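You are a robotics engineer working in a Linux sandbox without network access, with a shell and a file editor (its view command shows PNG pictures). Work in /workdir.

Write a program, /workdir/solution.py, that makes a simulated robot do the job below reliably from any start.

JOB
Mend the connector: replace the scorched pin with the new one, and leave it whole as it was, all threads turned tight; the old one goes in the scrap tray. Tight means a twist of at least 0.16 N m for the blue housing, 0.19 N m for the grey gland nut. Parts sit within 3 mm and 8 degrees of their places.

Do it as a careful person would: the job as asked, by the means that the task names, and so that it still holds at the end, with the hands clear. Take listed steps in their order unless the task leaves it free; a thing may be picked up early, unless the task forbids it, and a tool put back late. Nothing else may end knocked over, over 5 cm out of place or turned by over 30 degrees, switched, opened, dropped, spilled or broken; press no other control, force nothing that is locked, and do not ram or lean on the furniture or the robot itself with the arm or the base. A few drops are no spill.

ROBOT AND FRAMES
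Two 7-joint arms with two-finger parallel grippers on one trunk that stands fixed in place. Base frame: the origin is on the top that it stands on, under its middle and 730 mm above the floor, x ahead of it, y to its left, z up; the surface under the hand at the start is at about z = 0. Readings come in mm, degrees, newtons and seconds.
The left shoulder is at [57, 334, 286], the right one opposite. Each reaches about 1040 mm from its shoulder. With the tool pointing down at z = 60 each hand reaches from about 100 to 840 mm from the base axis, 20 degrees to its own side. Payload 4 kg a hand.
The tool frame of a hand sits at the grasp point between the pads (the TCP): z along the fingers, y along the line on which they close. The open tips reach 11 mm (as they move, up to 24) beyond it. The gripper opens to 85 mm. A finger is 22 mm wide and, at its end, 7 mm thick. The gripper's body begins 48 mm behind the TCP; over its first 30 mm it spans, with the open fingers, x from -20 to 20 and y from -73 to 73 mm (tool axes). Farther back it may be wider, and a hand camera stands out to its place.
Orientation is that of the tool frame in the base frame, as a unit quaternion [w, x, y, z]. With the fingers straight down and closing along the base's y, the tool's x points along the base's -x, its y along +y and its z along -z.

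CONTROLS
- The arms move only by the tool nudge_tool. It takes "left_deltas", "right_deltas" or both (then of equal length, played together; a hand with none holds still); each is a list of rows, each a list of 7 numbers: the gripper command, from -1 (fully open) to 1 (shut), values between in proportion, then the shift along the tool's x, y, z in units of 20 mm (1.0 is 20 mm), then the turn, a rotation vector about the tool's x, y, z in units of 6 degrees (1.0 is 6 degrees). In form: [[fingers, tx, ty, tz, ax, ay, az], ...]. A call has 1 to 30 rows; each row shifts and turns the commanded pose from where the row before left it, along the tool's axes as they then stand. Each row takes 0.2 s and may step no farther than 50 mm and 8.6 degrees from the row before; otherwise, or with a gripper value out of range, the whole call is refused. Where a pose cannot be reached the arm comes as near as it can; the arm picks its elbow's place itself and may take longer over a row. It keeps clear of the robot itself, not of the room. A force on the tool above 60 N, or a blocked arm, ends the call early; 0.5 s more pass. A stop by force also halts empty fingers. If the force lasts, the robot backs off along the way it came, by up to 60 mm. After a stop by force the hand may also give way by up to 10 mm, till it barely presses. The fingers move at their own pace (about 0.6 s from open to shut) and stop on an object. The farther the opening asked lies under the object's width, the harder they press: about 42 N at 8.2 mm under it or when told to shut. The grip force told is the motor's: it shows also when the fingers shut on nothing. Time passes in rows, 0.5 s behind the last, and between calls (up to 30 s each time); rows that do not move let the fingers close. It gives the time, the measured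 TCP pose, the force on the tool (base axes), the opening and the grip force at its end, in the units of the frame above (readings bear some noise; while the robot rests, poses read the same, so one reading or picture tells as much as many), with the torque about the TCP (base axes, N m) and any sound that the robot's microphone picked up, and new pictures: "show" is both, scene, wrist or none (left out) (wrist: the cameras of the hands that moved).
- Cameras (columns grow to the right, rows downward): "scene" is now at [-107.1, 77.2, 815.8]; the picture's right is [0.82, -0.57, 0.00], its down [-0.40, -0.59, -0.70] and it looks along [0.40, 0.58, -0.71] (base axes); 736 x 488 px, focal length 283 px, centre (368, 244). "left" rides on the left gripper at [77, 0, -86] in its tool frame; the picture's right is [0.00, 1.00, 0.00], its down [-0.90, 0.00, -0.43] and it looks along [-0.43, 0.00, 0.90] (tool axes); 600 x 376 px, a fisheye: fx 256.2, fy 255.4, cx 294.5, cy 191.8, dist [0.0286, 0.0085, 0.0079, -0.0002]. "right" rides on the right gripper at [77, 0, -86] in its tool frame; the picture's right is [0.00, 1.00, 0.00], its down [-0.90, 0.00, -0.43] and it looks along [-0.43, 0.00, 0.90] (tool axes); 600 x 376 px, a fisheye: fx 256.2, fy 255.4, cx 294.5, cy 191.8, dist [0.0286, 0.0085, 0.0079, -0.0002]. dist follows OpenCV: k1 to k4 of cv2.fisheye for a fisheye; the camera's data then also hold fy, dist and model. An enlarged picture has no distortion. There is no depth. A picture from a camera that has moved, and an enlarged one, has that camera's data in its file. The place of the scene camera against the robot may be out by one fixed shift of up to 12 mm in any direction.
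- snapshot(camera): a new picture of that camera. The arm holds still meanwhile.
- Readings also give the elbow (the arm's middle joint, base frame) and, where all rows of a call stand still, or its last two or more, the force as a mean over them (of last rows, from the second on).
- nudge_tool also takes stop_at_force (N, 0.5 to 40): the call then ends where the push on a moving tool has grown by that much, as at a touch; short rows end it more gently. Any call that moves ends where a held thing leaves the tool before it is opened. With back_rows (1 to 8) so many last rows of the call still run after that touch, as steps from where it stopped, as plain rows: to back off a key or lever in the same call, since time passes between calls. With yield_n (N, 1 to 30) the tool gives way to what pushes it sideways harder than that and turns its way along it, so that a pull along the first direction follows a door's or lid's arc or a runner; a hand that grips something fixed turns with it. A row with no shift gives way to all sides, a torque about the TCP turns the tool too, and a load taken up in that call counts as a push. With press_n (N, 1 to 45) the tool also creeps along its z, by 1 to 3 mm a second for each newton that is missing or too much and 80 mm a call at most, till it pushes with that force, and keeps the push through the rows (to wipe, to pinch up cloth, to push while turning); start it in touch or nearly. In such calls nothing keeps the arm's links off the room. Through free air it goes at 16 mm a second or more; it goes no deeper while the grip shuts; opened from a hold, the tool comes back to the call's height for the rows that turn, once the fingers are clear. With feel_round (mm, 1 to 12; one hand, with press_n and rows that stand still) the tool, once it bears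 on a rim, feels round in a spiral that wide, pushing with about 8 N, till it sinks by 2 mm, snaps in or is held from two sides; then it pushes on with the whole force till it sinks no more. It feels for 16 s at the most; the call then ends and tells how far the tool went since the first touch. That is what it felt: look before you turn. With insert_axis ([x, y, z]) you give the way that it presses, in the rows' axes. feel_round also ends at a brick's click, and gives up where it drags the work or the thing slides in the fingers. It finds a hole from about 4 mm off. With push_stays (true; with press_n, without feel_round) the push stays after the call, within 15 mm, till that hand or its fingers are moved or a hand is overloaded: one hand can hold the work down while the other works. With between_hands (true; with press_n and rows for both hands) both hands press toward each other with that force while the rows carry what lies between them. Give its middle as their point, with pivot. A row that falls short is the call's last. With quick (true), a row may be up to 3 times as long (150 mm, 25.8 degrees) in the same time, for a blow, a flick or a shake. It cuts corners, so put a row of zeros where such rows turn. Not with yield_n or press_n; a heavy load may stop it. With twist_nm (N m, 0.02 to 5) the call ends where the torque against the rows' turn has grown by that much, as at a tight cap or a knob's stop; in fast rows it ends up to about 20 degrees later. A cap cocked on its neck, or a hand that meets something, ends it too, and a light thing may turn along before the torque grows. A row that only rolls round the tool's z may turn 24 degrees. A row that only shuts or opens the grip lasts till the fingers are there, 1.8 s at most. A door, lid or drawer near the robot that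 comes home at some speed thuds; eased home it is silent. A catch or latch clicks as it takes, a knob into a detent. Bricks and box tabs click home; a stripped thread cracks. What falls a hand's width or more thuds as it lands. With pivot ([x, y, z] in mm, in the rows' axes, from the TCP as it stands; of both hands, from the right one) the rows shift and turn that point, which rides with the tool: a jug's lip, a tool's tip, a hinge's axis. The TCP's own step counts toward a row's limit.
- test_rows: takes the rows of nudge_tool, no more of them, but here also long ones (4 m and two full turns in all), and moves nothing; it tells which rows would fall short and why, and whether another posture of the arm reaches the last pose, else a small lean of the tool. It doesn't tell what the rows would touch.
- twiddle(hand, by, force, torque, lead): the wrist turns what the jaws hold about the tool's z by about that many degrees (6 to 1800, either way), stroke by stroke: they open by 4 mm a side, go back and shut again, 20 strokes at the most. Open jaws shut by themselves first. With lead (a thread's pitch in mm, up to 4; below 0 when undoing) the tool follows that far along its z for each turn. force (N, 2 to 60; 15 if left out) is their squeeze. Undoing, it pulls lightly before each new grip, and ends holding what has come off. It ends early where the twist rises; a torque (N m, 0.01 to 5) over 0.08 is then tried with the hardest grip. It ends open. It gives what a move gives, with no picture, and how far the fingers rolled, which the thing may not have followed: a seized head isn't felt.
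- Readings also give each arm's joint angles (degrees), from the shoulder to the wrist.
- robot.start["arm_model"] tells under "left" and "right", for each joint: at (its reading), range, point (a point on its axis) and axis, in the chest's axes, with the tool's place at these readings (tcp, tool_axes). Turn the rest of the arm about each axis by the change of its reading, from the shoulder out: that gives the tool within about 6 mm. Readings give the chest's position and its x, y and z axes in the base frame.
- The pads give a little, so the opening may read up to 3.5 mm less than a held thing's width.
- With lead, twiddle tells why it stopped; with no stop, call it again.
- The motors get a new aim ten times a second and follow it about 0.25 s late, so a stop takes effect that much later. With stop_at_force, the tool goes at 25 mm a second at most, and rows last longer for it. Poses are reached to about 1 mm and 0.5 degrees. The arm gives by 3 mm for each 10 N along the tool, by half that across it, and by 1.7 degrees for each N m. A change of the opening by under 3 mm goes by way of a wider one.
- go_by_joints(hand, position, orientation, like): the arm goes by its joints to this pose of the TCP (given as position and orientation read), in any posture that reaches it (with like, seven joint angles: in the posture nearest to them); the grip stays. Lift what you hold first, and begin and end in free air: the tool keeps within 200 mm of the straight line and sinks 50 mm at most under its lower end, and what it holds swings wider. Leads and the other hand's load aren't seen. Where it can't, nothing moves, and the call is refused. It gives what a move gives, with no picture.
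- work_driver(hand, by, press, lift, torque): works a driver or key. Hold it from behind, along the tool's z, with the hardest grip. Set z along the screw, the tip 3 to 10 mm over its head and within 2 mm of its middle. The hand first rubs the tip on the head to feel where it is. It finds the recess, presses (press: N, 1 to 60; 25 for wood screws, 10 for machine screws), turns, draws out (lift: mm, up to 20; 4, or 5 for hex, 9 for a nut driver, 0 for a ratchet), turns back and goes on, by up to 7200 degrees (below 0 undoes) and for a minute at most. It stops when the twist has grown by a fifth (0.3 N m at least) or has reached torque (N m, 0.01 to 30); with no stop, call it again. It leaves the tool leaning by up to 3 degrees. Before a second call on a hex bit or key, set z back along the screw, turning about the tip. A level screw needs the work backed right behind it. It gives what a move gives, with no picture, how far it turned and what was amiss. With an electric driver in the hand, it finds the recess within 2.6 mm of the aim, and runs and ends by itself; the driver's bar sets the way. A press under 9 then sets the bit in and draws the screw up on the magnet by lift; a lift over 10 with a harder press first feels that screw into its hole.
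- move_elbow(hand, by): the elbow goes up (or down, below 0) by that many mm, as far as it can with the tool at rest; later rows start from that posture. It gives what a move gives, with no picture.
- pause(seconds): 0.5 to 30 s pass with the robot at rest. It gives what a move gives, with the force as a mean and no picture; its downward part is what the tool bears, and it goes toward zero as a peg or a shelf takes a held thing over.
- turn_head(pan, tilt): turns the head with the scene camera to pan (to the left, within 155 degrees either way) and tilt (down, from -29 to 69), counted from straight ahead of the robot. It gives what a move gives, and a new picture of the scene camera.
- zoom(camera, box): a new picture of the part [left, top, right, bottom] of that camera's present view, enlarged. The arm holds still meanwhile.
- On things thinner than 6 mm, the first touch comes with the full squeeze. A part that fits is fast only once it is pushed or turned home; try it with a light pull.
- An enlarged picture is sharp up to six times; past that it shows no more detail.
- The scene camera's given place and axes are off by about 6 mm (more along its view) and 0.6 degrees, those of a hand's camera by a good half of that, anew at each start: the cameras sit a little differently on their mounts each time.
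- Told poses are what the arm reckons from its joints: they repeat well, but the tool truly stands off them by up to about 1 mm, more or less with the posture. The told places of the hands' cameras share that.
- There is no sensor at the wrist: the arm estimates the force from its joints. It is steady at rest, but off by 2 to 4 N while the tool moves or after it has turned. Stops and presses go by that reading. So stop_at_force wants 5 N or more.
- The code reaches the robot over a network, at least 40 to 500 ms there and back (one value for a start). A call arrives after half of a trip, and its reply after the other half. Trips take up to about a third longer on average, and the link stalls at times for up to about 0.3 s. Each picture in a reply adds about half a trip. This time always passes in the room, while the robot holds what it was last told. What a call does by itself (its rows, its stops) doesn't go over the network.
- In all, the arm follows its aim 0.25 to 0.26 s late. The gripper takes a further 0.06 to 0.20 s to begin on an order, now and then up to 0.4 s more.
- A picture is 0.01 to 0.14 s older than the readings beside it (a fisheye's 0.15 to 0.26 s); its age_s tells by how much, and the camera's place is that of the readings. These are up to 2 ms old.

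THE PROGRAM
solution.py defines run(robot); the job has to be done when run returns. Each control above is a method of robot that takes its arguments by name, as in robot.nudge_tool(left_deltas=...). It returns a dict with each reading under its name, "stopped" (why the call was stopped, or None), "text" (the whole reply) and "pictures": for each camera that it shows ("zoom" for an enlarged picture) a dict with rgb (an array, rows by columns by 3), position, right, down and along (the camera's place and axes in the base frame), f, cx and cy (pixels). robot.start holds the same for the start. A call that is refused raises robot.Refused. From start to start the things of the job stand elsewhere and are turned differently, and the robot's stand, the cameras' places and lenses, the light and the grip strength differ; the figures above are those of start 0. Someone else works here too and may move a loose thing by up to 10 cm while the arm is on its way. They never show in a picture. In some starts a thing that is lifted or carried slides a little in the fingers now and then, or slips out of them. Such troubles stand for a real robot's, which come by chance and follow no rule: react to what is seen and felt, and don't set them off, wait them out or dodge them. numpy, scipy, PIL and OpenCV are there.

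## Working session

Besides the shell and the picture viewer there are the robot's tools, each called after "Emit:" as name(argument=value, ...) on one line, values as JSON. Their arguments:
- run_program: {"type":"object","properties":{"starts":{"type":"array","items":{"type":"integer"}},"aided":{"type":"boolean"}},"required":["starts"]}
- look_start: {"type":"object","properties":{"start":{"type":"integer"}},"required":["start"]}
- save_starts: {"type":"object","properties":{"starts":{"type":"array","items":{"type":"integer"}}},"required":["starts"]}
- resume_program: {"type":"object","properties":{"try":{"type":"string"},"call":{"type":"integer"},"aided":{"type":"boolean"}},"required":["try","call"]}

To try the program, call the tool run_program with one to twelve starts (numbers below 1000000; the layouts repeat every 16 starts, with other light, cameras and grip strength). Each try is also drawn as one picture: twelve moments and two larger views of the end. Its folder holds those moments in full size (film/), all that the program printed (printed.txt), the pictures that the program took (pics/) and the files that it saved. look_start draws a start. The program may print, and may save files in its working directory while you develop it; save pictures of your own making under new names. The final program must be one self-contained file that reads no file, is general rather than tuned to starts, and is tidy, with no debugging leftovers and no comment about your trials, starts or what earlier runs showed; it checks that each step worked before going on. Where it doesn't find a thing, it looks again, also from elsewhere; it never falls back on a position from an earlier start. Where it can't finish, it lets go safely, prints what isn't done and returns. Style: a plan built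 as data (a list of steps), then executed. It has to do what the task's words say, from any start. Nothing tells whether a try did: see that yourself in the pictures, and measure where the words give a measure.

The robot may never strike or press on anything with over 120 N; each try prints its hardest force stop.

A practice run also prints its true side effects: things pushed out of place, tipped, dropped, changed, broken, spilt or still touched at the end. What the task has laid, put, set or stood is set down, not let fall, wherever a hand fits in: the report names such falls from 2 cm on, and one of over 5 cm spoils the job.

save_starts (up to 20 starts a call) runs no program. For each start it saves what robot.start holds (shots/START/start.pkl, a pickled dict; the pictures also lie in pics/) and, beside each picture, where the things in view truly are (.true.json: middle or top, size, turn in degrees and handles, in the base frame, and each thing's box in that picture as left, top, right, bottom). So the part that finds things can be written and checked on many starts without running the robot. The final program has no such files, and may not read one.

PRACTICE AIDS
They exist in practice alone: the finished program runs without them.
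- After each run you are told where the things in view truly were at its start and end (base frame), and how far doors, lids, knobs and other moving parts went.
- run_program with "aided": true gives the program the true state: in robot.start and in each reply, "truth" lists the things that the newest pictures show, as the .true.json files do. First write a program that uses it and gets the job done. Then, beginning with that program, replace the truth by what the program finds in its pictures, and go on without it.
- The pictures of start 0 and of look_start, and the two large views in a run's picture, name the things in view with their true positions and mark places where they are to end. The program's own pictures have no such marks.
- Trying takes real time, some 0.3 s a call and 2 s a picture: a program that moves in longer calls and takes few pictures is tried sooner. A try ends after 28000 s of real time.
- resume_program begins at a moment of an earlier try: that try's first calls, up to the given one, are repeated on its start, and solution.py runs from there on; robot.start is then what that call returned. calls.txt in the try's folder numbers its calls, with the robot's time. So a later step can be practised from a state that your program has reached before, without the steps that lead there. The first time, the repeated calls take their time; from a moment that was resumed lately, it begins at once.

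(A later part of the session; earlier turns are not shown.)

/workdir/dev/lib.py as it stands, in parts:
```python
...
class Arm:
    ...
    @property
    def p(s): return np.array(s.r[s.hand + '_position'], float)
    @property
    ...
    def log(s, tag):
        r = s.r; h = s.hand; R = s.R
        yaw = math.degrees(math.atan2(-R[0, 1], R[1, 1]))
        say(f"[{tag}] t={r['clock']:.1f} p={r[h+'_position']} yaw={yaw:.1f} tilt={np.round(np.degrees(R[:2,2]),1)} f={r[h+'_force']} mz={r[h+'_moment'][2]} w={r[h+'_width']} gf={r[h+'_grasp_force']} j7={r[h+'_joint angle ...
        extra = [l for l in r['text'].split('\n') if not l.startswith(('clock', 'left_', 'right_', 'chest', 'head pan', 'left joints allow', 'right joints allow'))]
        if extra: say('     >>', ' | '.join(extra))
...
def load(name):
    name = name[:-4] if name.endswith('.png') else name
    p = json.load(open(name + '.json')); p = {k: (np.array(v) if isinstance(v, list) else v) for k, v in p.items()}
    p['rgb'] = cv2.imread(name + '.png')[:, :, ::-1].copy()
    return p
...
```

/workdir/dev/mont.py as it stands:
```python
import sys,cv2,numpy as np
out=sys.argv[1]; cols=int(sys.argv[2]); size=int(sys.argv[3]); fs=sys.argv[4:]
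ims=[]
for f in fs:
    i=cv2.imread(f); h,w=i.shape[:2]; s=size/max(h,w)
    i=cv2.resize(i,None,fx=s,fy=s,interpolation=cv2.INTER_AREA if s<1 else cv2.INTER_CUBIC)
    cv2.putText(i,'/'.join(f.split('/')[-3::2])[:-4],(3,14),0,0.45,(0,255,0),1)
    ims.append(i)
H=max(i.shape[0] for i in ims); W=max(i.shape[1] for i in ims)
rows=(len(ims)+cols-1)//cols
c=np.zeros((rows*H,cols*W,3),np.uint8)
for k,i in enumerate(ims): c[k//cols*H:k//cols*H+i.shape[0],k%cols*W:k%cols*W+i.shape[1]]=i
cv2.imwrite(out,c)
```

View /workdir/tmp/m2.png

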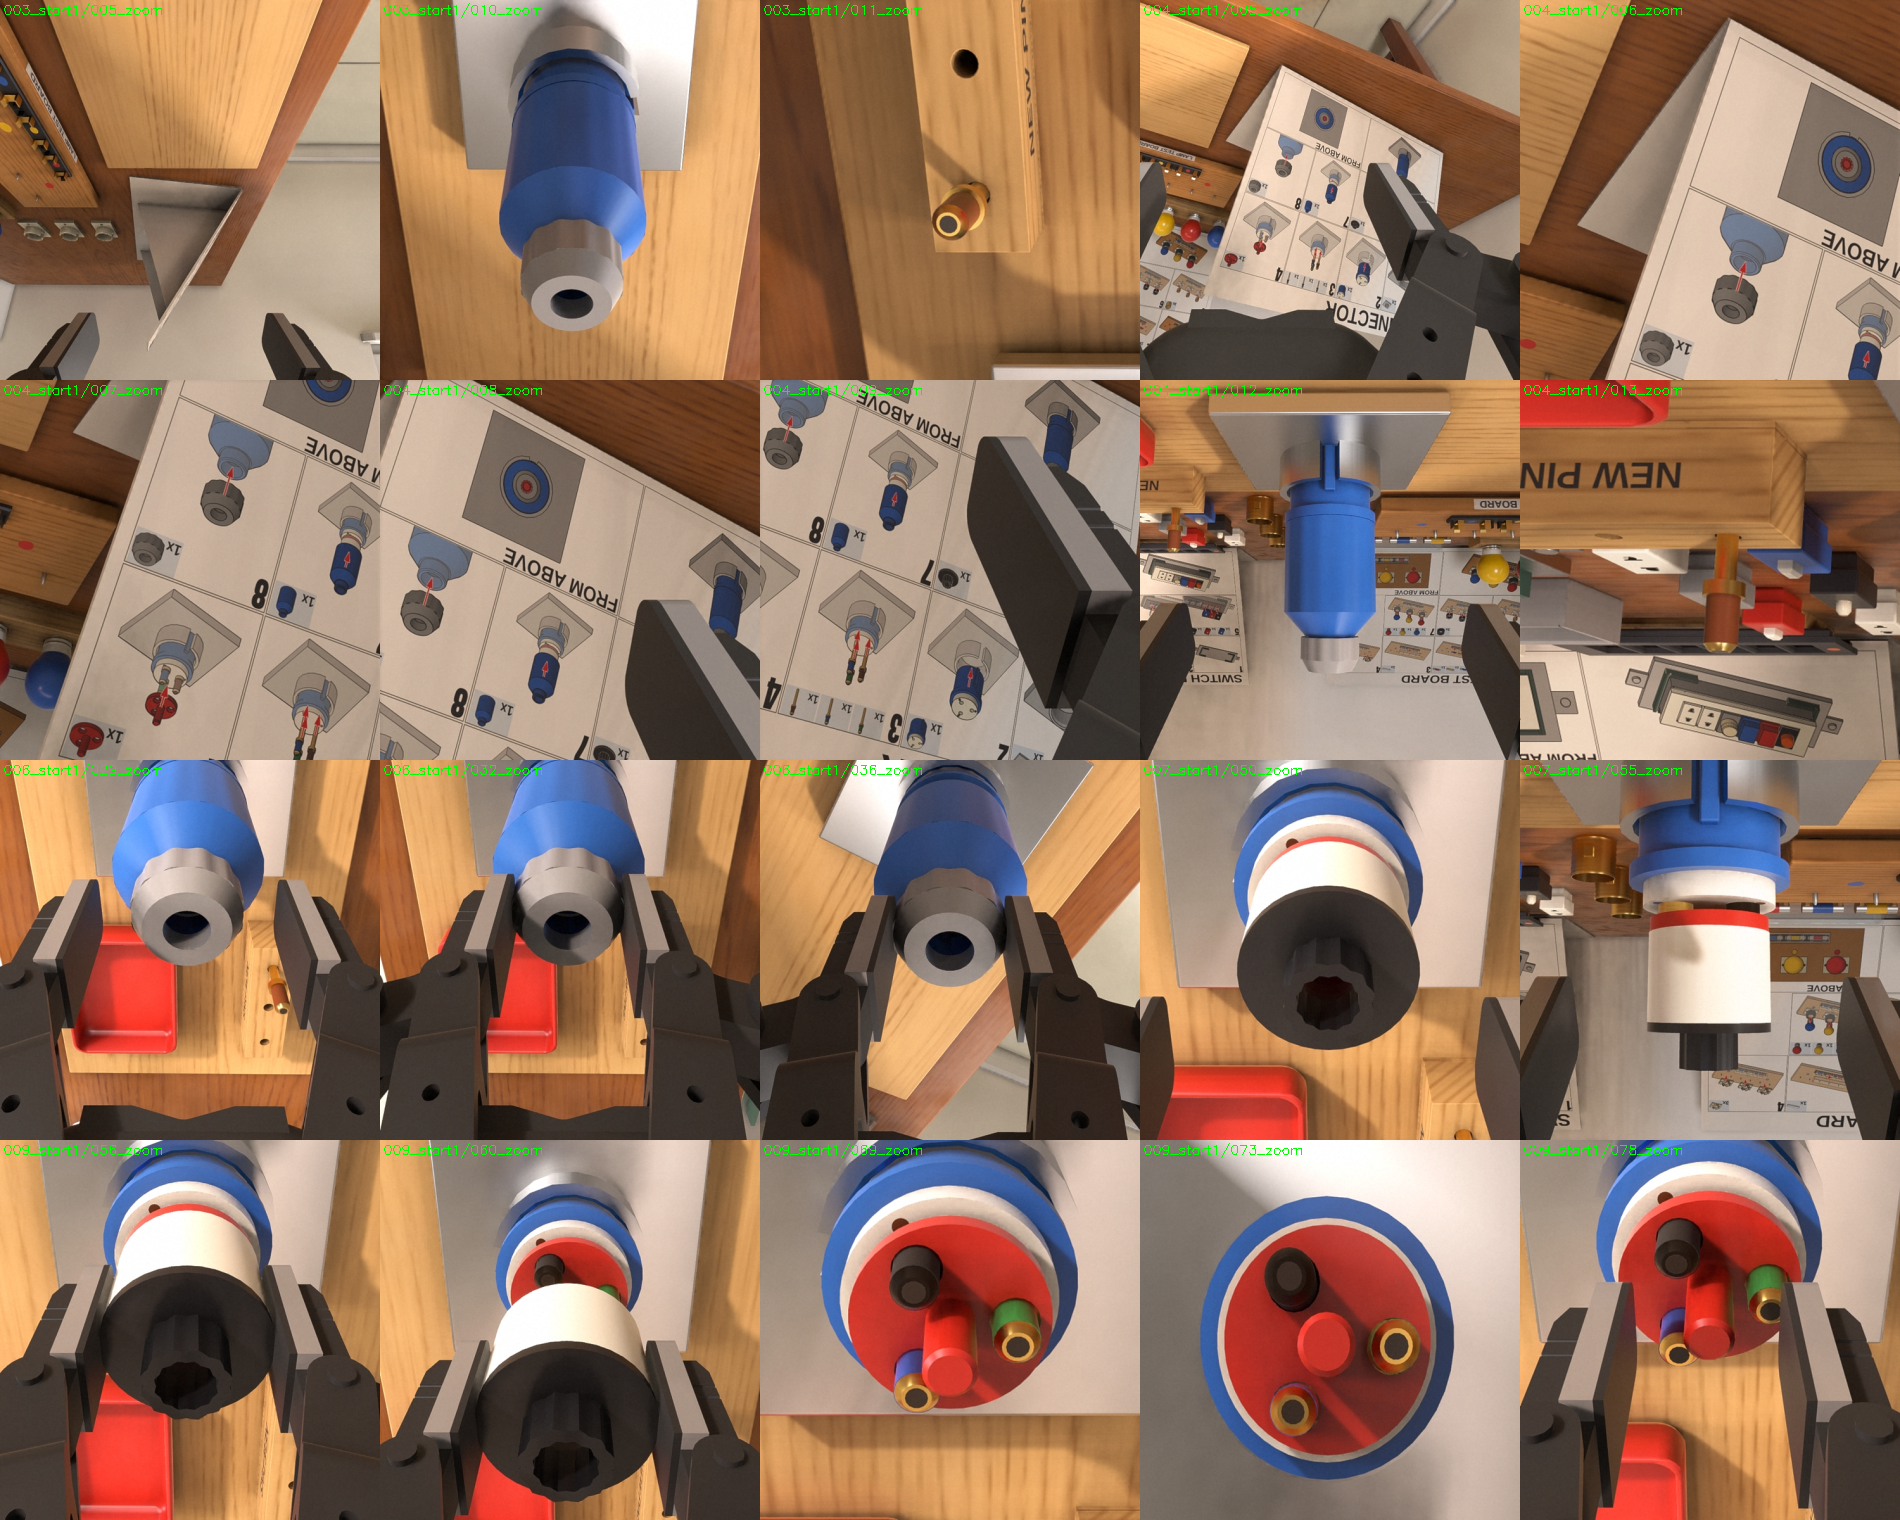

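```bash
cd /workdir && for s in 6; do echo == $s; grep -n -E "T (pre|pre2|over|lost|released|lifted)|EVENT|STOP|heard|grip (blue|red|white|new|sc)" runs/016_start$s/log.txt | cut -c1-170 | head -60; done; for s in 9 13; do echo == $s;  grep -n -E "scorched|tray|short|reach" runs/016_start$s/log.txt | cut -c1-260 | head -14; done
```

```text
== 6
11:[grip blue housing] t=20.2 p=[399.7, 548.7, 124.5] yaw=-135.0 tilt=[-0.3 -0.2] f=[4.7, 3.7, -1.5] mz=0.05 w=54.9 gf=40.9 j7=-26.3
34:   T lifted blue housing [400.0, 547.0, 177.0] -94.0 0 rel [-0.6 -0.8 19.3]
35:   T lifted grey gland nut [400.0, 547.0, 215.0] -94.0 0 rel [ -0.6  -0.8 -18.7]
43:[down blue housing] t=87.9 p=[562.9, 668.7, 68.1] yaw=-24.7 tilt=[0. 0.] f=[-1.8, 3.3, -1.0] mz=0.19 w=54.3 gf=40.8 j7=-142.2 STOP
47:   T released blue housing [563.0, 667.0, 49.0] -94.0 0 rel [-0.9 -0.8 19.1]
48:   T released grey gland nut [563.0, 667.0, 87.0] -94.0 0 rel [ -1.   -0.8 -18.9]
57:[grip white liner] t=107.4 p=[399.6, 548.1, 111.9] yaw=-135.0 tilt=[-0.1  0.3] f=[2.3, 4.4, -2.3] mz=0.02 w=41.6 gf=41.0 j7=-61.3
59:   T lifted white liner [399.0, 548.0, 137.0] -140.0 0 rel [-0.  -0.4 12.9]
60:   T lifted black cord clamp [399.0, 547.0, 157.0] -138.0 0 rel [-0.7  0.2 -7.1]
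69:[down white liner] t=121.5 p=[449.5, 674.7, 38.2] yaw=-134.9 tilt=[-0.   0.1] f=[2.0, -1.3, 0.4] mz=-0.07 w=41.1 gf=39.9 j7=-47.2 STOP
73:   T released white liner [450.0, 675.0, 25.0] -140.0 0 rel [ 0.4  0.2 13.1]
74:   T released black cord clamp [450.0, 674.0, 46.0] -138.0 0 rel [-0.3  0.8 -7.9]
81:[grip red pin keeper] t=136.0 p=[400.0, 548.3, 119.7] yaw=-105.0 tilt=[0. 0.] f=[1.8, -1.9, -0.5] mz=-0.05 w=9.9 gf=40.8 j7=-85.2
83:   T lifted red pin keeper [400.0, 548.0, 117.0] -135.0 0 rel [-0.3  0.2 27.9]
88:[down red pin keeper] t=147.2 p=[521.2, 590.8, 51.7] yaw=-105.0 tilt=[0. 0.] f=[0.3, -2.4, 0.9] mz=-0.13 w=9.9 gf=41.1 j7=-83.3 STOP
92:   T released red pin keeper [520.0, 590.0, 24.0] -135.0 0 rel [-1.2 -0.1 27.7]
98:[grip scorched pin] t=160.5 p=[402.8, 559.9, 104.2] yaw=-105.0 tilt=[0. 0.] f=[0.7, -1.9, -0.3] mz=0.01 w=8.8 gf=41.0 j7=-85.4
100:   T lifted scorched pin [402.0, 561.0, 115.0] -135.0 0 rel [-0.  -0.3 40.7]
109:   T released scorched pin [247.0, 472.0, 19.0] 52.0 86 rel [ -0.9  -3.7 144.4]
118:[grip new pin] t=197.7 p=[354.0, 423.9, 83.4] yaw=-104.9 tilt=[0.1 0.4] f=[0.4, -3.5, -1.8] mz=0.02 w=8.8 gf=40.8 j7=-85.9
120:   T lifted new pin [353.0, 424.0, 115.0] -135.0 0 rel [-0.  -0.4 40.2]
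129:   T released new pin [403.0, 560.0, 63.0] -135.0 0 rel [ 0.2 -0.1 40.3]
134:   T pre2 red pin keeper red pin keeper [501.0, 682.0, 24.0] -132.0 0 rel [ 83.9 -42.7  53.9]
140:[grip red pin keeper] t=235.1 p=[500.8, 682.3, 52.2] yaw=-104.9 tilt=[0. 0.] f=[0.5, -2.9, 1.4] mz=0.01 w=9.9 gf=40.6 j7=-55.7
142:   T lifted red pin keeper [500.0, 683.0, 117.0] -132.0 1 rel [ 0.4 -0.5 29.2]
143:   T lifted blue housing [567.0, 666.0, 49.0] -96.0 0 rel [ 1.  68.6 97.2]
144:   T lifted grey gland nut [567.0, 666.0, 87.0] -96.0 0 rel [ 1.1 68.6 59.2]
149:[down red pin keeper] t=247.8 p=[399.3, 548.5, 120.0] yaw=-105.0 tilt=[0. 0.] f=[0.4, -1.5, 1.8] mz=-0.03 w=9.9 gf=40.7 j7=-64.4 STOP
153:   T released red pin keeper [399.0, 549.0, 92.0] -132.0 0 rel [ 0.5 -0.4 28. ]
160:[grip white liner] t=262.8 p=[450.4, 674.9, 38.9] yaw=-135.0 tilt=[ 0.  -0.1] f=[1.4, -0.2, 1.1] mz=0.03 w=41.1 gf=40.5 j7=-30.5
162:   T lifted white liner [449.0, 674.0, 136.0] -140.0 0 rel [-1.1  0.2 13.9]
163:   T lifted black cord clamp [449.0, 674.0, 157.0] -138.0 0 rel [-1.1  0.2 -7.1]
172:[down white liner] t=278.0 p=[400.3, 547.8, 111.9] yaw=-135.0 tilt=[ 0.  -0.1] f=[-0.1, 0.8, 0.3] mz=-0.03 w=41.1 gf=40.1 j7=-39.9 STOP
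176:   T released white liner [400.0, 547.0, 98.0] -140.0 0 rel [-0.8  0.4 13.8]
177:   T released black cord clamp [400.0, 548.0, 119.0] -138.0 0 rel [-0.1 -0.3 -7.2]
184:[grip blue housing] t=294.2 p=[567.1, 666.3, 68.2] yaw=-134.8 tilt=[0.  0.3] f=[1.6, 0.6, -2.0] mz=-0.03 w=54.1 gf=41.2 j7=-31.2
186:   T lifted blue housing [567.0, 665.0, 176.0] -95.0 0 rel [-0.4  0.4 19. ]
187:   T lifted grey gland nut [567.0, 665.0, 214.0] -95.0 0 rel [ -0.3   0.3 -19. ]
195:[down blue housing] t=313.3 p=[400.0, 548.4, 130.4] yaw=-135.2 tilt=[0.1 0. ] f=[-2.0, 0.0, -0.5] mz=0.01 w=54.1 gf=40.6 j7=-37.9 STOP
199:   T released blue housing [400.0, 548.0, 111.0] -96.0 0 rel [-0.3  0.3 19.4]
200:   T released grey gland nut [400.0, 548.0, 149.0] -96.0 0 rel [ -0.2   0.3 -18.6]
== 9
94:[grip scorched pin] t=140.6 p=[403.0, 561.4, 104.4] yaw=-105.0 tilt=[-0.3  0.2] f=[0.7, 0.2, 0.1] mz=-0.01 w=8.8 gf=41.9 j7=-83.6
96:   T lifted scorched pin [403.0, 561.0, 114.0] -135.0 0 rel [ 0.1 -0.4 41.8]
98:   T carried scorched pin [260.0, 458.0, 123.0] -177.0 4 rel [ 0.9  0.  40.6]
101:   T tray scorched pin [258.0, 459.0, 35.0] 70.0 65 rel [ 0.9 -0.2 40.8]
105:   T released scorched pin [255.0, 461.0, 19.0] 49.0 86 rel [ -0.3  -4.5 144.4]
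== 13
95:[grip scorched pin] t=128.3 p=[403.0, 560.2, 104.2] yaw=-104.7 tilt=[-0.  -0.2] f=[-2.2, -0.1, 0.6] mz=0.08 w=9.2 gf=40.9 j7=-85.4
97:   T lifted scorched pin [403.0, 561.0, 114.0] -135.0 1 rel [ 0.6  0.3 41.1]
100:   T carried scorched pin [261.0, 446.0, 123.0] -166.0 7 rel [ 3.2  0.6 41.2]
102:     >> left hand out of reach, approached as far as the arm can: row 6 (row 6: joint 4 at its end (1 is at the shoulder); short by 3.0 mm and 6.0 degrees)
104:     >> left hand out of reach, approached as far as the arm can: row 1 (row 1: joint 4 at its end (1 is at the shoulder); short by 4.0 mm and 0.0 degrees)
105:   T tray scorched pin [266.0, 451.0, 120.0] 170.0 26 rel [ 3.8 -0.4 41. ]
109:   T released scorched pin [209.0, 462.0, 30.0] -68.0 124 rel [ 45.4  23.8 221.2]
128:   T lifted scorched pin [210.0, 459.0, 30.0] -69.0 124 rel [  -0.7 -148.6  133. ]
130:   T lifted scrap tray [260.0, 441.0, 21.0] 48.0 0 rel [ -8.1 -95.5 139.1]
```

```bash
cd /workdir && echo == 7; grep -n -E "turn|stopped|heard|T undone" runs/016_start7/log.txt | cut -c1-230 | head -16; python3 - <<'E'
import json
for s in range(16):
    t=json.load(open(f'shots/{s}/pics/000_left.true.json'))
    t=t if isinstance(t,list) else t['things']
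    d={x['name']:x for x in t}
    print(s,[(n,d[n]['centre'][:2],d[n]['yaw']) for n in('blue housing','scrap tray','new pin') if n in d])
E
```

```text
== 7
10:[turn 130] t=17.7 p=[399.9, 548.0, 124.4] yaw=94.9 tilt=[ 0.1 -0.2] f=[-0.8, -2.2, -1.0] mz=-0.47 w=68.0 gf=0.2 j7=66.8
12:[turn -260] t=27.6 p=[399.5, 548.0, 126.9] yaw=-28.7 tilt=[-0.1  0.3] f=[1.3, 0.6, -2.7] mz=0.33 w=54.1 gf=44.8 j7=-126.6
13:[turn -260] t=28.9 p=[399.6, 548.0, 127.1] yaw=-5.2 tilt=[-0.1  0.2] f=[-1.4, -0.9, -3.8] mz=0.21 w=54.1 gf=44.6 j7=-146.8
15:[turn 260] t=34.5 p=[400.3, 548.5, 128.1] yaw=94.9 tilt=[0.2 0. ] f=[-1.8, -1.0, -0.5] mz=-0.35 w=68.0 gf=0.0 j7=53.9
18:[turn -260] t=45.8 p=[399.7, 548.1, 128.9] yaw=-28.2 tilt=[ 0.1 -0. ] f=[1.5, 2.0, -2.1] mz=0.32 w=54.8 gf=45.1 j7=-150.0
19:[turn -260] t=47.0 p=[399.7, 548.1, 129.1] yaw=-4.9 tilt=[ 0.1 -0. ] f=[-0.2, 0.8, -3.3] mz=0.1 w=54.8 gf=44.7 j7=-165.5
21:[turn 260] t=52.6 p=[400.5, 547.3, 130.0] yaw=95.2 tilt=[ 0.2 -0.1] f=[-1.3, -0.5, 0.0] mz=-0.27 w=68.0 gf=0.1 j7=53.7
24:[turn -240] t=58.8 p=[399.6, 548.1, 129.2] yaw=170.0 tilt=[-0.1 -0.1] f=[0.2, 0.0, -2.3] mz=-0.42 w=54.1 gf=44.3 j7=-14.3 STOP
25:     >> stopped in row 10 (left hand): the torque grew by the amount asked; the commanded pose is now the measured one
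26:   T undone blue housing [400.0, 548.0, 110.0] 100.0 0 rel [ 0.4 -0.  19.2]
27:   T undone grey gland nut [400.0, 548.0, 148.0] 100.0 0 rel [  0.4   0.1 -18.8]
29:     >> heard: pop
45:     >> stopped in row 3 (left hand): the force on the tool changed by as much as was asked; the commanded pose now lies on the row's line, as far along as the tool got
64:     >> stops so far: 1, the hardest at 62 N | stopped in row 7 (left hand): the force on the tool passed its limit at 62 N (the readings are from after the stop); the commanded pose is now the measured one
66:     >> stops so far: 2, the hardest at 75 N | stopped in row 4 (left hand): the force on the tool passed its limit at 75 N (the readings are from after the stop); the commanded pose is now the measured one
68:     >> stops so far: 3, the hardest at 76 N | stopped in row 4 (left hand): the force on the tool passed its limit at 76 N (the readings are from after the stop); the commanded pose is now the measured one
0 [('blue housing', [400.0, 619.0], -135.0), ('scrap tray', [251.0, 541.0], -135.0), ('new pin', [354.0, 495.0], -135.0)]
1 [('blue housing', [400.0, 548.0], -135.0), ('scrap tray', [251.0, 470.0], -135.0), ('new pin', [354.0, 424.0], -135.0)]
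2 [('blue housing', [400.0, 619.0], -135.0), ('scrap tray', [251.0, 541.0], -135.0), ('new pin', [354.0, 495.0], -135.0)]
3 [('blue housing', [400.0, 548.0], -135.0), ('new pin', [354.0, 424.0], -135.0)]
4 [('blue housing', [400.0, 548.0], -135.0), ('new pin', [354.0, 424.0], -135.0)]
5 [('blue housing', [400.0, 548.0], -135.0), ('new pin', [354.0, 424.0], -135.0)]
6 [('blue housing', [400.0, 548.0], -135.0), ('new pin', [354.0, 424.0], -135.0)]
7 [('blue housing', [400.0, 548.0], -135.0), ('new pin', [354.0, 424.0], -135.0)]
8 [('blue housing', [400.0, 548.0], -135.0), ('new pin', [354.0, 424.0], -135.0)]
9 [('blue housing', [400.0, 548.0], -135.0), ('new pin', [354.0, 424.0], -135.0)]
10 [('blue housing', [400.0, 548.0], -135.0), ('new pin', [354.0, 424.0], -135.0)]
11 [('blue housing', [400.0, 548.0], -135.0), ('scrap tray', [251.0, 470.0], -135.0), ('new pin', [354.0, 424.0], -135.0)]
12 [('blue housing', [400.0, 548.0], -135.0), ('new pin', [354.0, 424.0], -135.0)]
13 [('blue housing', [400.0, 548.0], -135.0), ('new pin', [354.0, 424.0], -135.0)]
14 [('blue housing', [435.0, 583.0], -135.0), ('new pin', [389.0, 460.0], -135.0)]
15 [('blue housing', [400.0, 548.0], -135.0), ('new pin', [354.0, 424.0], -135.0)]
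```

```bash
cd /workdir && python3 - <<'E'
import json,glob
for s in range(16):
    d={}
    for c in ('left','scene','right'):
        t=json.load(open(f'shots/{s}/pics/000_{c}.true.json'))
        t=t if isinstance(t,list) else t['things']
        d.update({x['name']:x for x in t})
    print(s,[(n,d[n].get('centre',d[n].get('top')),d[n]['yaw']) for n in('scrap tray','scrap','repair work board') if n in d])
E
grep -n "T .*tray \[" runs/016_start{9,13}/log.txt | cut -c1-150; sed -n 96,106p runs/016_start13/log.txt | cut -c1-200; head -c 1500 runs/016_start13/printed.txt
```

```text
0 [('scrap tray', [251.0, 541.0, 21.0], -135.0), ('scrap', [251.0, 541.0, 14.0], -135.0)]
1 [('scrap tray', [251.0, 470.0, 21.0], -135.0), ('scrap', [251.0, 470.0, 14.0], -135.0), ('repair work board', [400.0, 548.0, 20.0], -135.0)]
2 [('scrap tray', [251.0, 541.0, 21.0], -135.0), ('scrap', [251.0, 541.0, 14.0], -135.0), ('repair work board', [400.0, 619.0, 20.0], -135.0)]
3 [('scrap', [251.0, 470.0, 14.0], -135.0), ('repair work board', [400.0, 548.0, 20.0], -135.0)]
4 [('scrap', [251.0, 470.0, 14.0], -135.0), ('repair work board', [400.0, 548.0, 20.0], -135.0)]
5 [('scrap', [251.0, 470.0, 14.0], -135.0), ('repair work board', [400.0, 548.0, 20.0], -135.0)]
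6 [('scrap', [251.0, 470.0, 14.0], -135.0)]
7 [('scrap', [251.0, 470.0, 14.0], -135.0), ('repair work board', [400.0, 548.0, 20.0], -135.0)]
8 [('scrap', [251.0, 470.0, 14.0], -135.0), ('repair work board', [400.0, 548.0, 20.0], -135.0)]
9 [('scrap', [259.0, 457.0, 14.0], 0.0)]
10 [('scrap', [251.0, 470.0, 14.0], -135.0)]
11 [('scrap tray', [251.0, 470.0, 21.0], -135.0), ('scrap', [251.0, 470.0, 14.0], -135.0), ('repair work board', [400.0, 548.0, 20.0], -135.0)]
12 [('scrap', [251.0, 470.0, 14.0], -135.0), ('repair work board', [400.0, 548.0, 20.0], -135.0)]
13 [('scrap', [258.0, 445.0, 14.0], 47.0)]
14 [('scrap', [286.0, 506.0, 14.0], -135.0)]
15 [('scrap', [251.0, 470.0, 14.0], -135.0), ('repair work board', [400.0, 548.0, 20.0], -135.0)]
runs/016_start13/log.txt:130:   T lifted scrap tray [260.0, 441.0, 21.0] 48.0 0 rel [ -8.1 -95.5 139.1]
[go] t=130.7 p=[402.6, 560.6, 155.1] yaw=-104.7 tilt=[-0.  -0.2] f=[-0.3, -1.1, -2.5] mz=0.01 w=8.7 gf=40.5 j7=-80.9
   T lifted scorched pin [403.0, 561.0, 114.0] -135.0 1 rel [ 0.6  0.3 41.1]
[go] t=133.4 p=[258.3, 444.1, 164.2] yaw=-135.1 tilt=[-0.   0.1] f=[0.7, 0.1, -1.0] mz=0.0 w=8.7 gf=40.6 j7=-64.2
   T carried blue pin [387.0, 544.0, 63.0] -132.0 0 rel [161.6  20.3 101.3]
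   T carried scorched pin [261.0, 446.0, 123.0] -166.0 7 rel [ 3.2  0.6 41.2]
[go] t=135.7 p=[250.8, 452.9, 159.1] yaw=-161.1 tilt=[19.3 -4.3] f=[-1.4, -0.1, -1.4] mz=-0.02 w=8.7 gf=41.3 j7=-25.2
     >> left hand out of reach, approached as far as the arm can: row 6 (row 6: joint 4 at its end (1 is at the shoulder); short by 3.0 mm and 6.0 degrees)
[go] t=136.5 p=[249.0, 452.8, 157.5] yaw=-161.3 tilt=[19.2 -4.9] f=[-0.1, -0.2, -2.1] mz=-0.02 w=8.7 gf=41.0 j7=-6.3
     >> left hand out of reach, approached as far as the arm can: row 1 (row 1: joint 4 at its end (1 is at the shoulder); short by 4.0 mm and 0.0 degrees)
   T tray scorched pin [266.0, 451.0, 120.0] 170.0 26 rel [ 3.8 -0.4 41. ]
[grip] t=137.8 p=[249.2, 452.8, 157.6] yaw=-161.4 tilt=[19.  -4.5] f=[-1.0, -0.6, -1.4] mz=0.05 w=25.5 gf=0.1 j7=-6.7
```

```bash
cd /workdir && python3 dev/mont.py tmp/m1.png 4 450 shots/{0,1,2,3,4,5,6,7,8,9,10,11,12,13,14,15}/pics/000_left.png
```

```text
(no output)
```

View /workdir/tmp/m1.png

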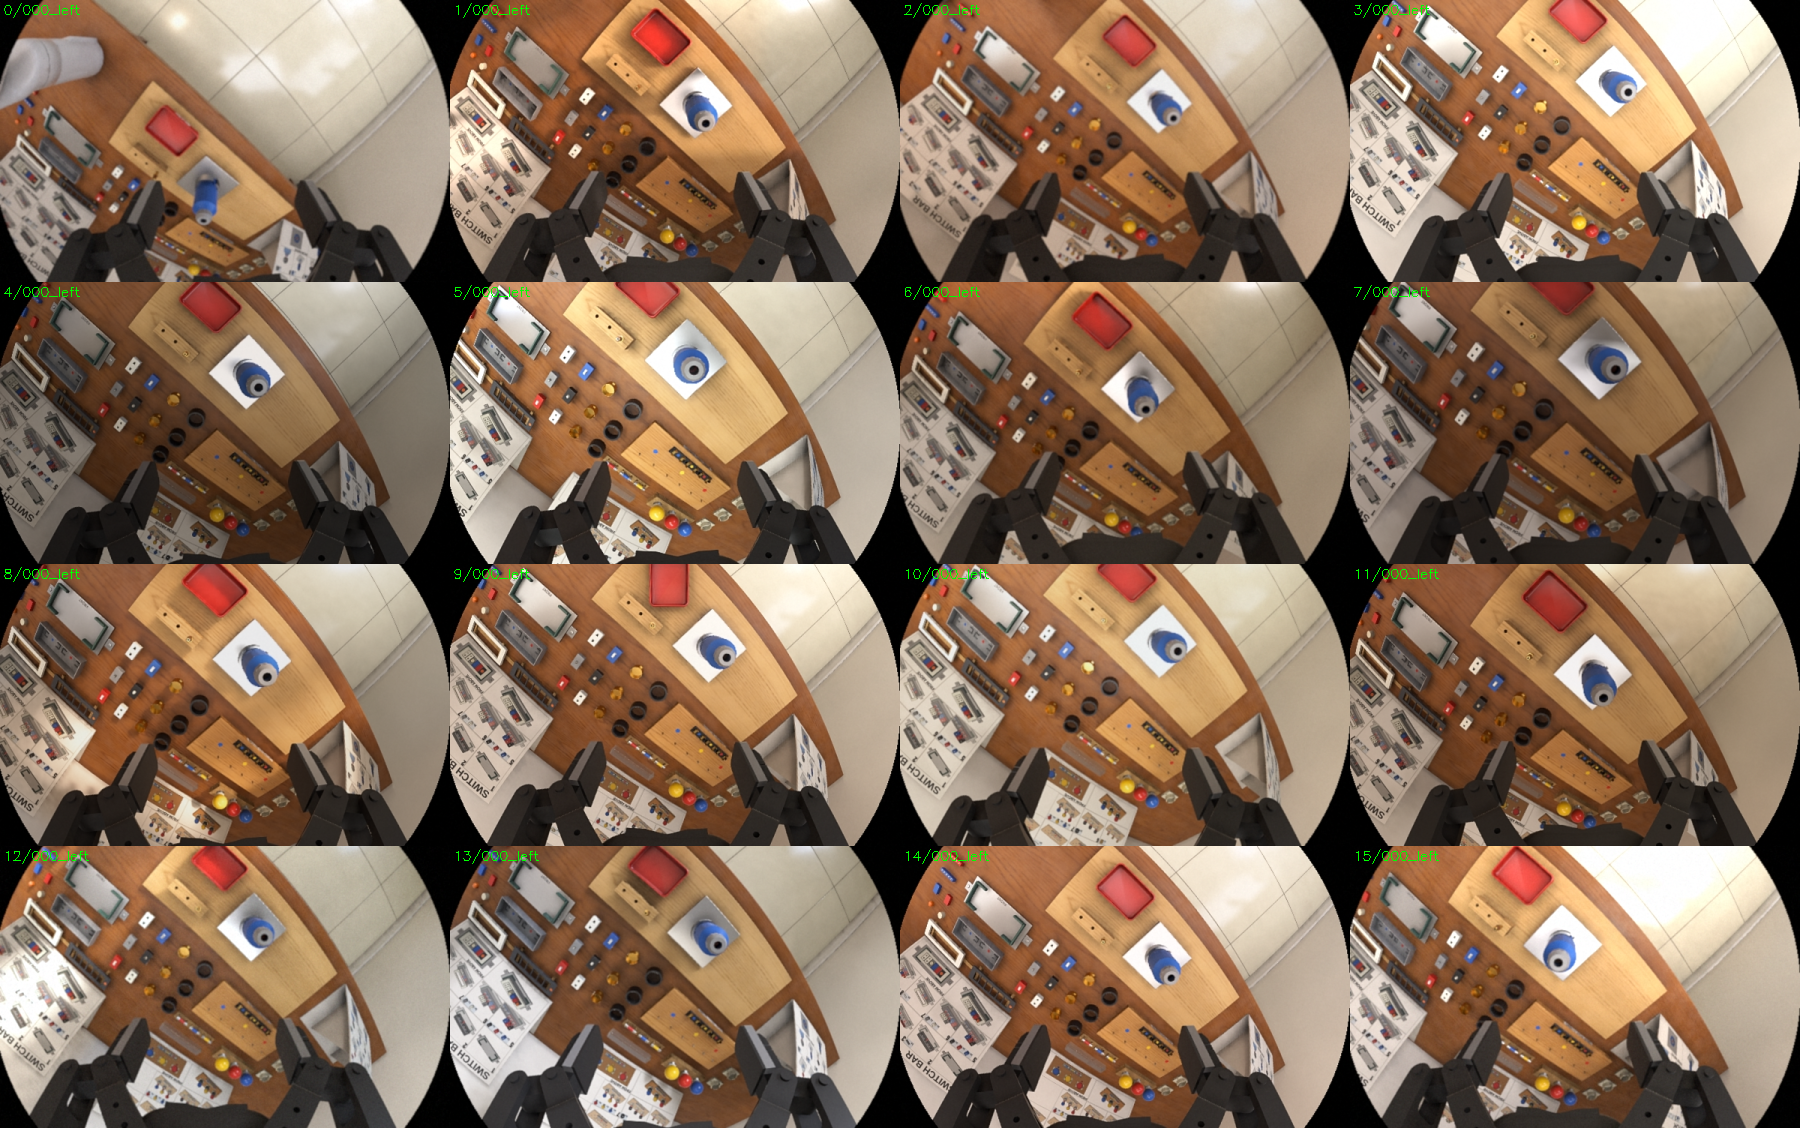

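```bash
mkdir -p /workdir/src && cd /workdir && cat > src/a_geometry.py <<'E'
"""Mends the connector: takes it apart, swaps the scorched pin for the new one and puts it together.

One hand does the work. Parts are found by fitting their outlines to the pictures of that hand's
camera. Lengths are in mm, angles in degrees, forces in newtons.
"""
from collections import namedtuple
from dataclasses import dataclass, field

import cv2
import numpy as np
from scipy.spatial.transform import Rotation

# ---------------------------------------------------------------- geometry

UP = np.array([0., 0., 1.])


def turn(vector):
    """The rotation matrix of a rotation vector in degrees."""
    return Rotation.from_rotvec(vector, degrees=True).as_matrix()


def turn_vector(matrix):
    return Rotation.from_matrix(matrix).as_rotvec(degrees=True)


def unit(vectors):
    return vectors / np.maximum(np.linalg.norm(vectors, axis=-1, keepdims=True), 1e-9)


def heading(angle):
    return np.array([np.cos(np.radians(angle)), np.sin(np.radians(angle)), 0.])


def bearing(vector):
    return float(np.degrees(np.arctan2(vector[1], vector[0])))


def nearest_angle(angle, near, period=360.):
    return near + (angle - near + period / 2) % period - period / 2


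def apart(a, b):
    """The level distance between two points."""
    return float(np.hypot(a[0] - b[0], a[1] - b[1]))


def at_height(point, z):
    return np.array([point[0], point[1], z], float)


@dataclass
class Pose:
    at: np.ndarray
    axes: np.ndarray = field(default_factory=lambda: np.eye(3))

    def outer(self, points):
        return np.asarray(points, float) @ self.axes.T + self.at

    def inner(self, points):
        return (np.asarray(points, float) - self.at) @ self.axes

    def __matmul__(self, other):
        return Pose(self.outer(other.at), self.axes @ other.axes)

    def inverse(self):
        return Pose(-self.at @ self.axes, self.axes.T)

    def shifted(self, by):
        return Pose(self.at + by, self.axes)

    @property
    def axis(self):
        return self.axes[:, 2]

    @property
    def lean(self):
        return float(np.degrees(np.arccos(np.clip(self.axes[2, 2], -1, 1))))

    @property
    def yaw(self):
        return bearing(self.axes[:, 0])


def upright(at, yaw=0.):
    return Pose(np.array(at, float), turn(UP * yaw))


def tool_axes(yaw, pitch=0.):
    """Fingers down, the camera opposite to the heading yaw; pitch leans the wrist toward yaw."""
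    return turn(UP * yaw) @ np.diag([-1., 1., -1.]) @ turn([0, pitch, 0])

E
cat > src/b_shapes.py <<'E'
# ---------------------------------------------------------------- the parts

Wall = namedtuple('Wall', 'r0 z0 r1 z1 cue')
Ring = namedtuple('Ring', 'r z cue x y', defaults=(0., 0.))


@dataclass
class Shape:
    """A turned part, z up from its foot. A cue names the colour step seen at an edge."""
    walls: list
    rings: list

    @property
    def height(self):
        return max(wall.z1 for wall in self.walls)

    @property
    def radius(self):
        return max(wall.r0 for wall in self.walls)

    def contains(self, points, margin=0.):
        r, z = np.hypot(points[..., 0], points[..., 1]), points[..., 2]
        inside = np.zeros(r.shape, bool)
        for wall in self.walls:
            width = np.interp(z, [wall.z0, wall.z1], [wall.r0, wall.r1])
            inside |= (z >= wall.z0 - max(margin, 0)) & (z <= wall.z1 + max(margin, 0)) & (r < width + margin)
        return inside

    def outline(self, eye, spacing):
        """Points on the edges as seen from eye, with their tangents, outward normals and cues."""
        pieces = []
        for ring in self.rings:
            angles = np.linspace(0, 2 * np.pi, max(12, int(2 * np.pi * ring.r / spacing)), endpoint=False)
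            out = np.stack([np.cos(angles), np.sin(angles), 0 * angles], -1)
            pieces.append((out * ring.r + [ring.x, ring.y, ring.z], np.cross(UP, out), out, ring.cue))
        for wall in self.walls:
            slope = (wall.r1 - wall.r0) / (wall.z1 - wall.z0)
            grazing = (wall.r0 + slope * (eye[2] - wall.z0)) / max(np.hypot(eye[0], eye[1]), 1e-6)
            if wall.cue is None or abs(grazing) > .95:
                continue
            count = max(2, int((wall.z1 - wall.z0) / spacing))
            z = wall.z0 + (np.arange(count)[:, None] + .5) / count * (wall.z1 - wall.z0)
            for side in (-1, 1):
                out = heading(bearing(eye) + side * np.degrees(np.arccos(grazing)))
                points = out * (wall.r0 + slope * (z - wall.z0)) + UP * z
                pieces.append((points, 0 * points + unit(UP + slope * out), 0 * points + out, wall.cue))
        points, tangents, normals = (np.vstack([piece[i] for piece in pieces]) for i in range(3))
        return points, tangents, normals, np.concatenate([[piece[3]] * len(piece[0]) for piece in pieces])


PIN_CIRCLE = 13.
PIN_PLACES = [PIN_CIRCLE * heading(angle) for angle in (0, 120, 240)]

HOUSING = Shape(
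    [Wall(27.5, 0, 27.5, 56, 'blue'), Wall(27.5, 56, 17, 68, 'blue'),
     Wall(17.5, 68, 17.5, 81, None), Wall(17.5, 81, 12.5, 87, None)],
    [Ring(27.5, 0, 'blue'), Ring(27.5, 56, 'blue'), Ring(12.5, 87, 'any'), Ring(7, 87, 'hole')])
LINER = Shape(
    [Wall(21, 0, 21, 30, 'any'), Wall(21, 30, 21, 33, 'dark'), Wall(10, 33, 10, 45, None)],
    [Ring(21, 0, 'any'), Ring(21, 30, 'dark'), Ring(21, 33, 'dark')])
KEEPER = Shape(
    [Wall(20.5, 0, 20.5, 5, 'red'), Wall(5, 5, 5, 27, None)],
    [Ring(20.5, 0, 'red'), Ring(20.5, 5, 'red'), Ring(4, 27, 'any')]
    + [Ring(5.25, 5, 'any', x, y) for x, y, _ in PIN_PLACES])
PIN = Shape(
    [Wall(3.5, 0, 3.5, 42, 'any'), Wall(6, 42, 6, 46, 'any'), Wall(4.5, 46, 4.5, 60, 'any'), Wall(4.5, 60, 3, 62, None)],
    [Ring(3.5, 0, 'any'), Ring(6, 42, 'any'), Ring(6, 46, 'any'), Ring(3, 62, 'any'), Ring(2.2, 62, 'dark')])
SHROUD = Shape(
    [Wall(24, 0, 24, 36, None), Wall(27.5, 36, 27.5, 42, 'blue'), Wall(22, 42, 22, 50, None)],
    [Ring(27.5, 36, 'blue'), Ring(27.5, 42, 'blue'), Ring(22, 42, 'not blue'), Ring(22, 50, 'not blue')])

E
cat > src/c_vision.py <<'E'
# ---------------------------------------------------------------- pictures

def hand_contains(points, width, margin=0.):
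    """Whether points in the tool frame lie within the gripper at that opening."""
    x, y, z = np.abs(points[..., 0]) - margin, np.abs(points[..., 1]), points[..., 2]
    half = width / 2
    tip = np.interp(width, [0, 25, 55, 70, 85], [24, 24, 20.5, 17, 11])
    back = tip - z
    inner = np.interp(back, [0, 38, 39, 72], [half, half, half + 3, 8]) * (z > -48)
    outer = np.interp(back, [0, 14, 26, 45, 72], [half + 7.5, half + 8.5, half + 18, half + 25, 73])
    thick = np.interp(back, [0, 24, 30, 45, 102, 103], [11, 11, 14, 20, 20, 45])
    return (back > -margin) & (x < thick) & (y > inner - margin) & (y < outer + margin)


def blueness(rgb):
    return np.clip((rgb[..., 2] - rgb[..., 0]) / (rgb.sum(-1) + 30) / .25, 0, 1)


def redness(rgb):
    return np.clip(((rgb[..., 0] - 2 * rgb[..., 1] + rgb[..., 2]) / (rgb.sum(-1) + 30) - .12) / .25, 0, 1)


def darkness(rgb):
    return -np.log(rgb.max(-1) + 15) / .7


CUES = {
    'blue': lambda inner, outer: blueness(inner) - blueness(outer),
    'not blue': lambda inner, outer: blueness(outer) - blueness(inner),
    'red': lambda inner, outer: redness(inner) - redness(outer),
    'dark': lambda inner, outer: darkness(inner) - darkness(outer),
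    'hole': lambda inner, outer: darkness(inner) - darkness(outer),
    'any': lambda inner, outer: np.linalg.norm(np.log((inner + 20) / (outer + 20)), axis=-1) / .5,
}


class View:
    """A picture with its camera; tool and width tell where the fingers stood in front of it."""

    def __init__(self, picture, tool=None, width=0., mount=None):
        self.picture, self.tool, self.width = picture, tool, width
        self.rgb = cv2.GaussianBlur(np.asarray(picture['rgb'], np.float32), (0, 0), .7)
        self.focal = np.array([picture['f'], picture.get('fy') or picture['f']], float)
        self.centre = np.array([picture['cx'], picture['cy']], float)
        self.bend = picture['dist'] if picture.get('model') == 'fisheye' else None
        self.told = Pose(np.array(picture['position'], float),
                         np.array([picture['right'], picture['down'], picture['along']], float).T)
        self.correct(mount)

    def correct(self, mount):
        """Puts the camera where it truly sits; mount is that offset in the camera's own frame."""
        self.camera = self.told @ mount if mount else self.told

    def bent(self, angle):
        return 1 + sum(k * angle ** (2 * i + 2) for i, k in enumerate(self.bend))

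    def project(self, points):
        local = self.camera.inner(points)
        if self.bend is None:
            scale = 1 / np.maximum(local[..., 2], 1e-3)
        else:
            off = np.maximum(np.hypot(local[..., 0], local[..., 1]), 1e-9)
            angle = np.arctan2(off, local[..., 2])
            scale = angle * self.bent(angle) / off
        return self.centre + self.focal * local[..., :2] * scale[..., None]

    def on_level(self, pixels, z):
        """Where the rays through those pixels meet the level z."""
        flat = (np.asarray(pixels, float) - self.centre) / self.focal
        off = np.maximum(np.linalg.norm(flat, axis=-1, keepdims=True), 1e-9)
        angle = np.arctan(off)
        if self.bend is not None:
            for _ in range(8):
                angle = off / self.bent(angle)
        ray = np.concatenate([flat / off * np.sin(angle), np.cos(angle)], -1) @ self.camera.axes.T
        return self.camera.at + ray * (z - self.camera.at[2]) / np.minimum(ray[..., 2:], -1e-3)

    def shows(self, points):
        pixels = self.project(points)
        return ((pixels > 2) & (pixels < np.array(self.rgb.shape[1::-1]) - 3)).all(-1)

    def colours(self, points):
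        """The colours at a two-dimensional array of points."""
        return cv2.remap(self.rgb, self.project(points).astype(np.float32), None, cv2.INTER_LINEAR,
                         borderMode=cv2.BORDER_REPLICATE)

    def sees(self, points, solids=()):
        """Which points are in the picture and not behind the fingers or the (shape, pose) solids."""
        toward = self.camera.at - points
        seen = self.shows(points)
        near = points[:, None] + unit(toward)[:, None] * np.geomspace(.8, 110, 40)[:, None]
        for shape, pose in solids:
            seen &= ~shape.contains(pose.inner(near), -.15).any(1)
        if self.tool:
            far = self.camera.at - unit(toward)[:, None] * np.arange(55, 150, 2.5)[:, None]
            before = np.arange(55, 150, 2.5) < np.linalg.norm(toward, axis=1)[:, None]
            seen &= ~(hand_contains(self.tool.inner(far), self.width, 1.2) & before).any(1)
        return seen

    def outline(self, shape, pose, others=(), spacing=1.5):
        """The visible edge points of a part, the way out across each edge, and their cues."""
        points, tangents, normals, cues = shape.outline(pose.inner(self.camera.at), spacing)
        points = pose.outer(points)
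        across = unit(np.cross(tangents @ pose.axes.T, points - self.camera.at))
        across *= np.sign((across * (normals @ pose.axes.T)).sum(1))[:, None]
        seen = self.sees(points, [(shape, pose), *others])
        return points[seen], across[seen], cues[seen]

    def contrast(self, inner, outer, cues):
        """How well the colour steps fit the cues, from 0 up; one row for each cue."""
        result = np.zeros(inner.shape[:2], np.float32)
        for cue in set(cues):
            rows = cues == cue
            result[rows] = CUES[cue](inner[rows], outer[rows])
        return result

    def edges(self, shape, pose, reach, others=()):
        """For each outline point: how far out the edge in the picture lies, and how clear it is."""
        points, across, cues = self.outline(shape, pose, others, max(.8, shape.radius / 16))
        if len(points) < 8:
            return points, across, np.zeros(len(points)), np.zeros(len(points))
        grain = max(reach / 12, .6 * np.linalg.norm(pose.at - self.camera.at) / self.focal[0])
        count = int(np.ceil(reach / grain)) + 3
        offsets = np.arange(-count, count + 1) * grain
        colours = self.colours(points[:, None] + across[:, None] * offsets[:, None])
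        steps = self.contrast(colours[:, :-2], colours[:, 2:], cues)
        steps = cv2.GaussianBlur(steps, (3, 1), 0)
        peaks = (steps[:, 1:-1] >= steps[:, :-2]) & (steps[:, 1:-1] >= steps[:, 2:])
        merit = peaks * np.minimum(steps[:, 1:-1], .3 + .2 * steps[:, 1:-1]) / (1 + (offsets[2:-2] / reach) ** 2)
        best, rows = merit.argmax(1) + 1, np.arange(len(points))
        before, peak, after = (steps[rows, best + i] for i in (-1, 0, 1))
        fine = np.clip((after - before) / np.maximum(2 * (2 * peak - before - after), 1e-6), -.5, .5)
        return points, across, offsets[best + 1] + fine * grain, np.clip(peak / .12 - .3, 0, 1)


Fit = namedtuple('Fit', 'pose quality count')


def robust_solve(slopes, gaps, weights, scale, spread, drift):
    """Least squares that discounts outliers; each unknown, with its drift so far, keeps to its spread."""
    step = np.zeros(slopes.shape[1])
    for narrowing in (3, 2, 1, 1):
        trust = weights / (1 + ((gaps - slopes @ step) / (scale * narrowing)) ** 2) ** 2 / (3 * scale) ** 2
        step = np.linalg.solve((slopes.T * trust) @ slopes + np.diag(spread ** -2.),
                               (slopes.T * trust) @ gaps - drift / spread ** 2)
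    return step


def fit(view, shape, guess, spread, reach=4., others=(), frame=np.eye(3)):
    """Fits a part's pose; spread gives how free it is to shift and turn along the axes of frame."""
    pose, drift, spread = guess, np.zeros(6), np.maximum(np.array(spread, float), 1e-3)
    finest = max(.7, 1.5 * np.linalg.norm(guess.at - view.camera.at) / view.focal[0])
    for band in [*np.geomspace(max(reach, finest), finest, 5), finest]:
        points, across, gaps, weights = view.edges(shape, pose, band, others)
        middle = pose.outer(UP * shape.height / 2)
        slopes = np.hstack([across @ frame, np.radians(np.cross(points - middle, across)) @ frame])
        step = robust_solve(slopes, gaps, weights, band / 4, spread, drift)
        drift += step
        rotation = turn(frame @ step[3:])
        pose = Pose(middle + frame @ step[:3] + rotation @ (pose.at - middle), rotation @ pose.axes)
    hits = weights * (np.abs(gaps - slopes @ step) < finest * .6)
    return Fit(pose, float(hits.sum() / max(len(hits), 20)), len(hits))


def scan(view, shape, guess, radius, grid, others=()):
    """Tries a part at level shifts round guess; gives the likeliest poses with their scores."""
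    tile = min(20., radius)
    ticks = np.arange(-tile, tile + grid / 2, grid)
    shifts = np.stack([*np.meshgrid(ticks, ticks), np.zeros((len(ticks),) * 2)], -1).reshape(-1, 3)
    span = np.arange(-np.ceil((radius - tile) / (2 * tile)), np.ceil((radius - tile) / (2 * tile)) + 1) * 2 * tile
    found = []
    for x in span:
        for y in span:
            pose = guess.shifted([x, y, 0])
            if np.hypot(x, y) > radius + tile or not view.shows(pose.outer(UP * shape.height / 2)):
                continue
            points, across, cues = view.outline(shape, pose, others, max(2., shape.radius / 5))
            if len(points) < 12:
                continue
            inner, outer = (view.colours((points + side * grid * across)[:, None] + shifts) for side in (-.8, .8))
            scores = np.clip(view.contrast(inner, outer, cues), 0, .7).sum(0) / .7 / max(len(points), 30)
            found.append((float(scores.max()), pose.shifted(shifts[scores.argmax()])))
    return sorted(found, key=lambda entry: -entry[0])

E
cat > dev/tools.py <<'E'
import sys, json, glob, os, cv2, numpy as np
sys.path.insert(0,'/workdir')
def load_src(files=None):
    g={'__name__':'sol'}
    import types
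    m=types.ModuleType('sol'); sys.modules['sol']=m
    src=''.join(open(f).read() for f in (files or sorted(glob.glob('/workdir/src/*.py'))))
    exec(compile(src,'sol','exec'),m.__dict__)
    return m
S=load_src()
def picture(name):
    name=name[:-4] if name.endswith('.png') else name
    p=json.load(open(name+'.json')); p['rgb']=cv2.imread(name+'.png')[:,:,::-1].copy(); return p
CAM=S.Pose(np.array([77.,0,-86]),np.array([[0,1,0],[-.9,0,-.43],[-.43,0,.9]]).T)
u,_,vt=np.linalg.svd(CAM.axes); CAM.axes=u@vt
def view(name,width=None,mount=None):
    v=S.View(picture(name),mount=mount)
    if width is not None: v.tool=v.told@CAM.inverse(); v.width=width
    return v
def draw(v,items,out=None,scale=1.,reach=1.):
    im=cv2.resize(np.ascontiguousarray(v.picture['rgb'][:,:,::-1]),None,fx=scale,fy=scale,interpolation=cv2.INTER_CUBIC)
    for it in items:
        sh,po=it[:2]; ot=it[2] if len(it)>2 else ()
        P,A,g,w=v.edges(sh,po,reach,ot)
        for p,gg,ww in zip(v.project(P),g,w):
            c=(0,255,0) if abs(gg)<.4 and ww>.5 else ((0,255,255) if ww>.5 else (255,0,255))
            cv2.circle(im,tuple(int(x) for x in (p+.5)*scale*16-8),16,c,-1,cv2.LINE_AA,4)
    if out: cv2.imwrite(out,im)
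    return im
def mont(ims,cols,out):
    H=max(i.shape[0] for i in ims); W=max(i.shape[1] for i in ims); rows=(len(ims)+cols-1)//cols
    c=np.zeros((rows*H,cols*W,3),np.uint8)
    for k,i in enumerate(ims): c[k//cols*H:k//cols*H+i.shape[0],k%cols*W:k%cols*W+i.shape[1]]=i
    cv2.imwrite(out,c)
E
cat runs/004_start1/pics/012_zoom.json; echo; cat runs/004_start1/pics/011_left.json; echo
python3 dev/mont.py tmp/m2.png 5 300 runs/010_start1/pics/*zoom.png runs/011_start1/pics/*zoom.png
```

```text
{"position": [232.6, 714.5, 116.8], "right": [0.7077, 0.7066, 0.0014], "down": [0.1162, -0.1183, 0.9861], "along": [0.6969, -0.6977, -0.1658], "f": 609.6, "cx": 298.4, "cy": 259.7, "age_s": 0.184}
{"position": [232.7, 714.5, 116.9], "right": [0.708, 0.7063, 0.0016], "down": [0.1162, -0.1186, 0.9861], "along": [0.6967, -0.6979, -0.1661], "f": 256.2, "cx": 294.5, "cy": 191.8, "fy": 255.4, "dist": [0.0286, 0.0085, 0.0079, -0.0002], "model": "fisheye", "age_s": 0.174}
```

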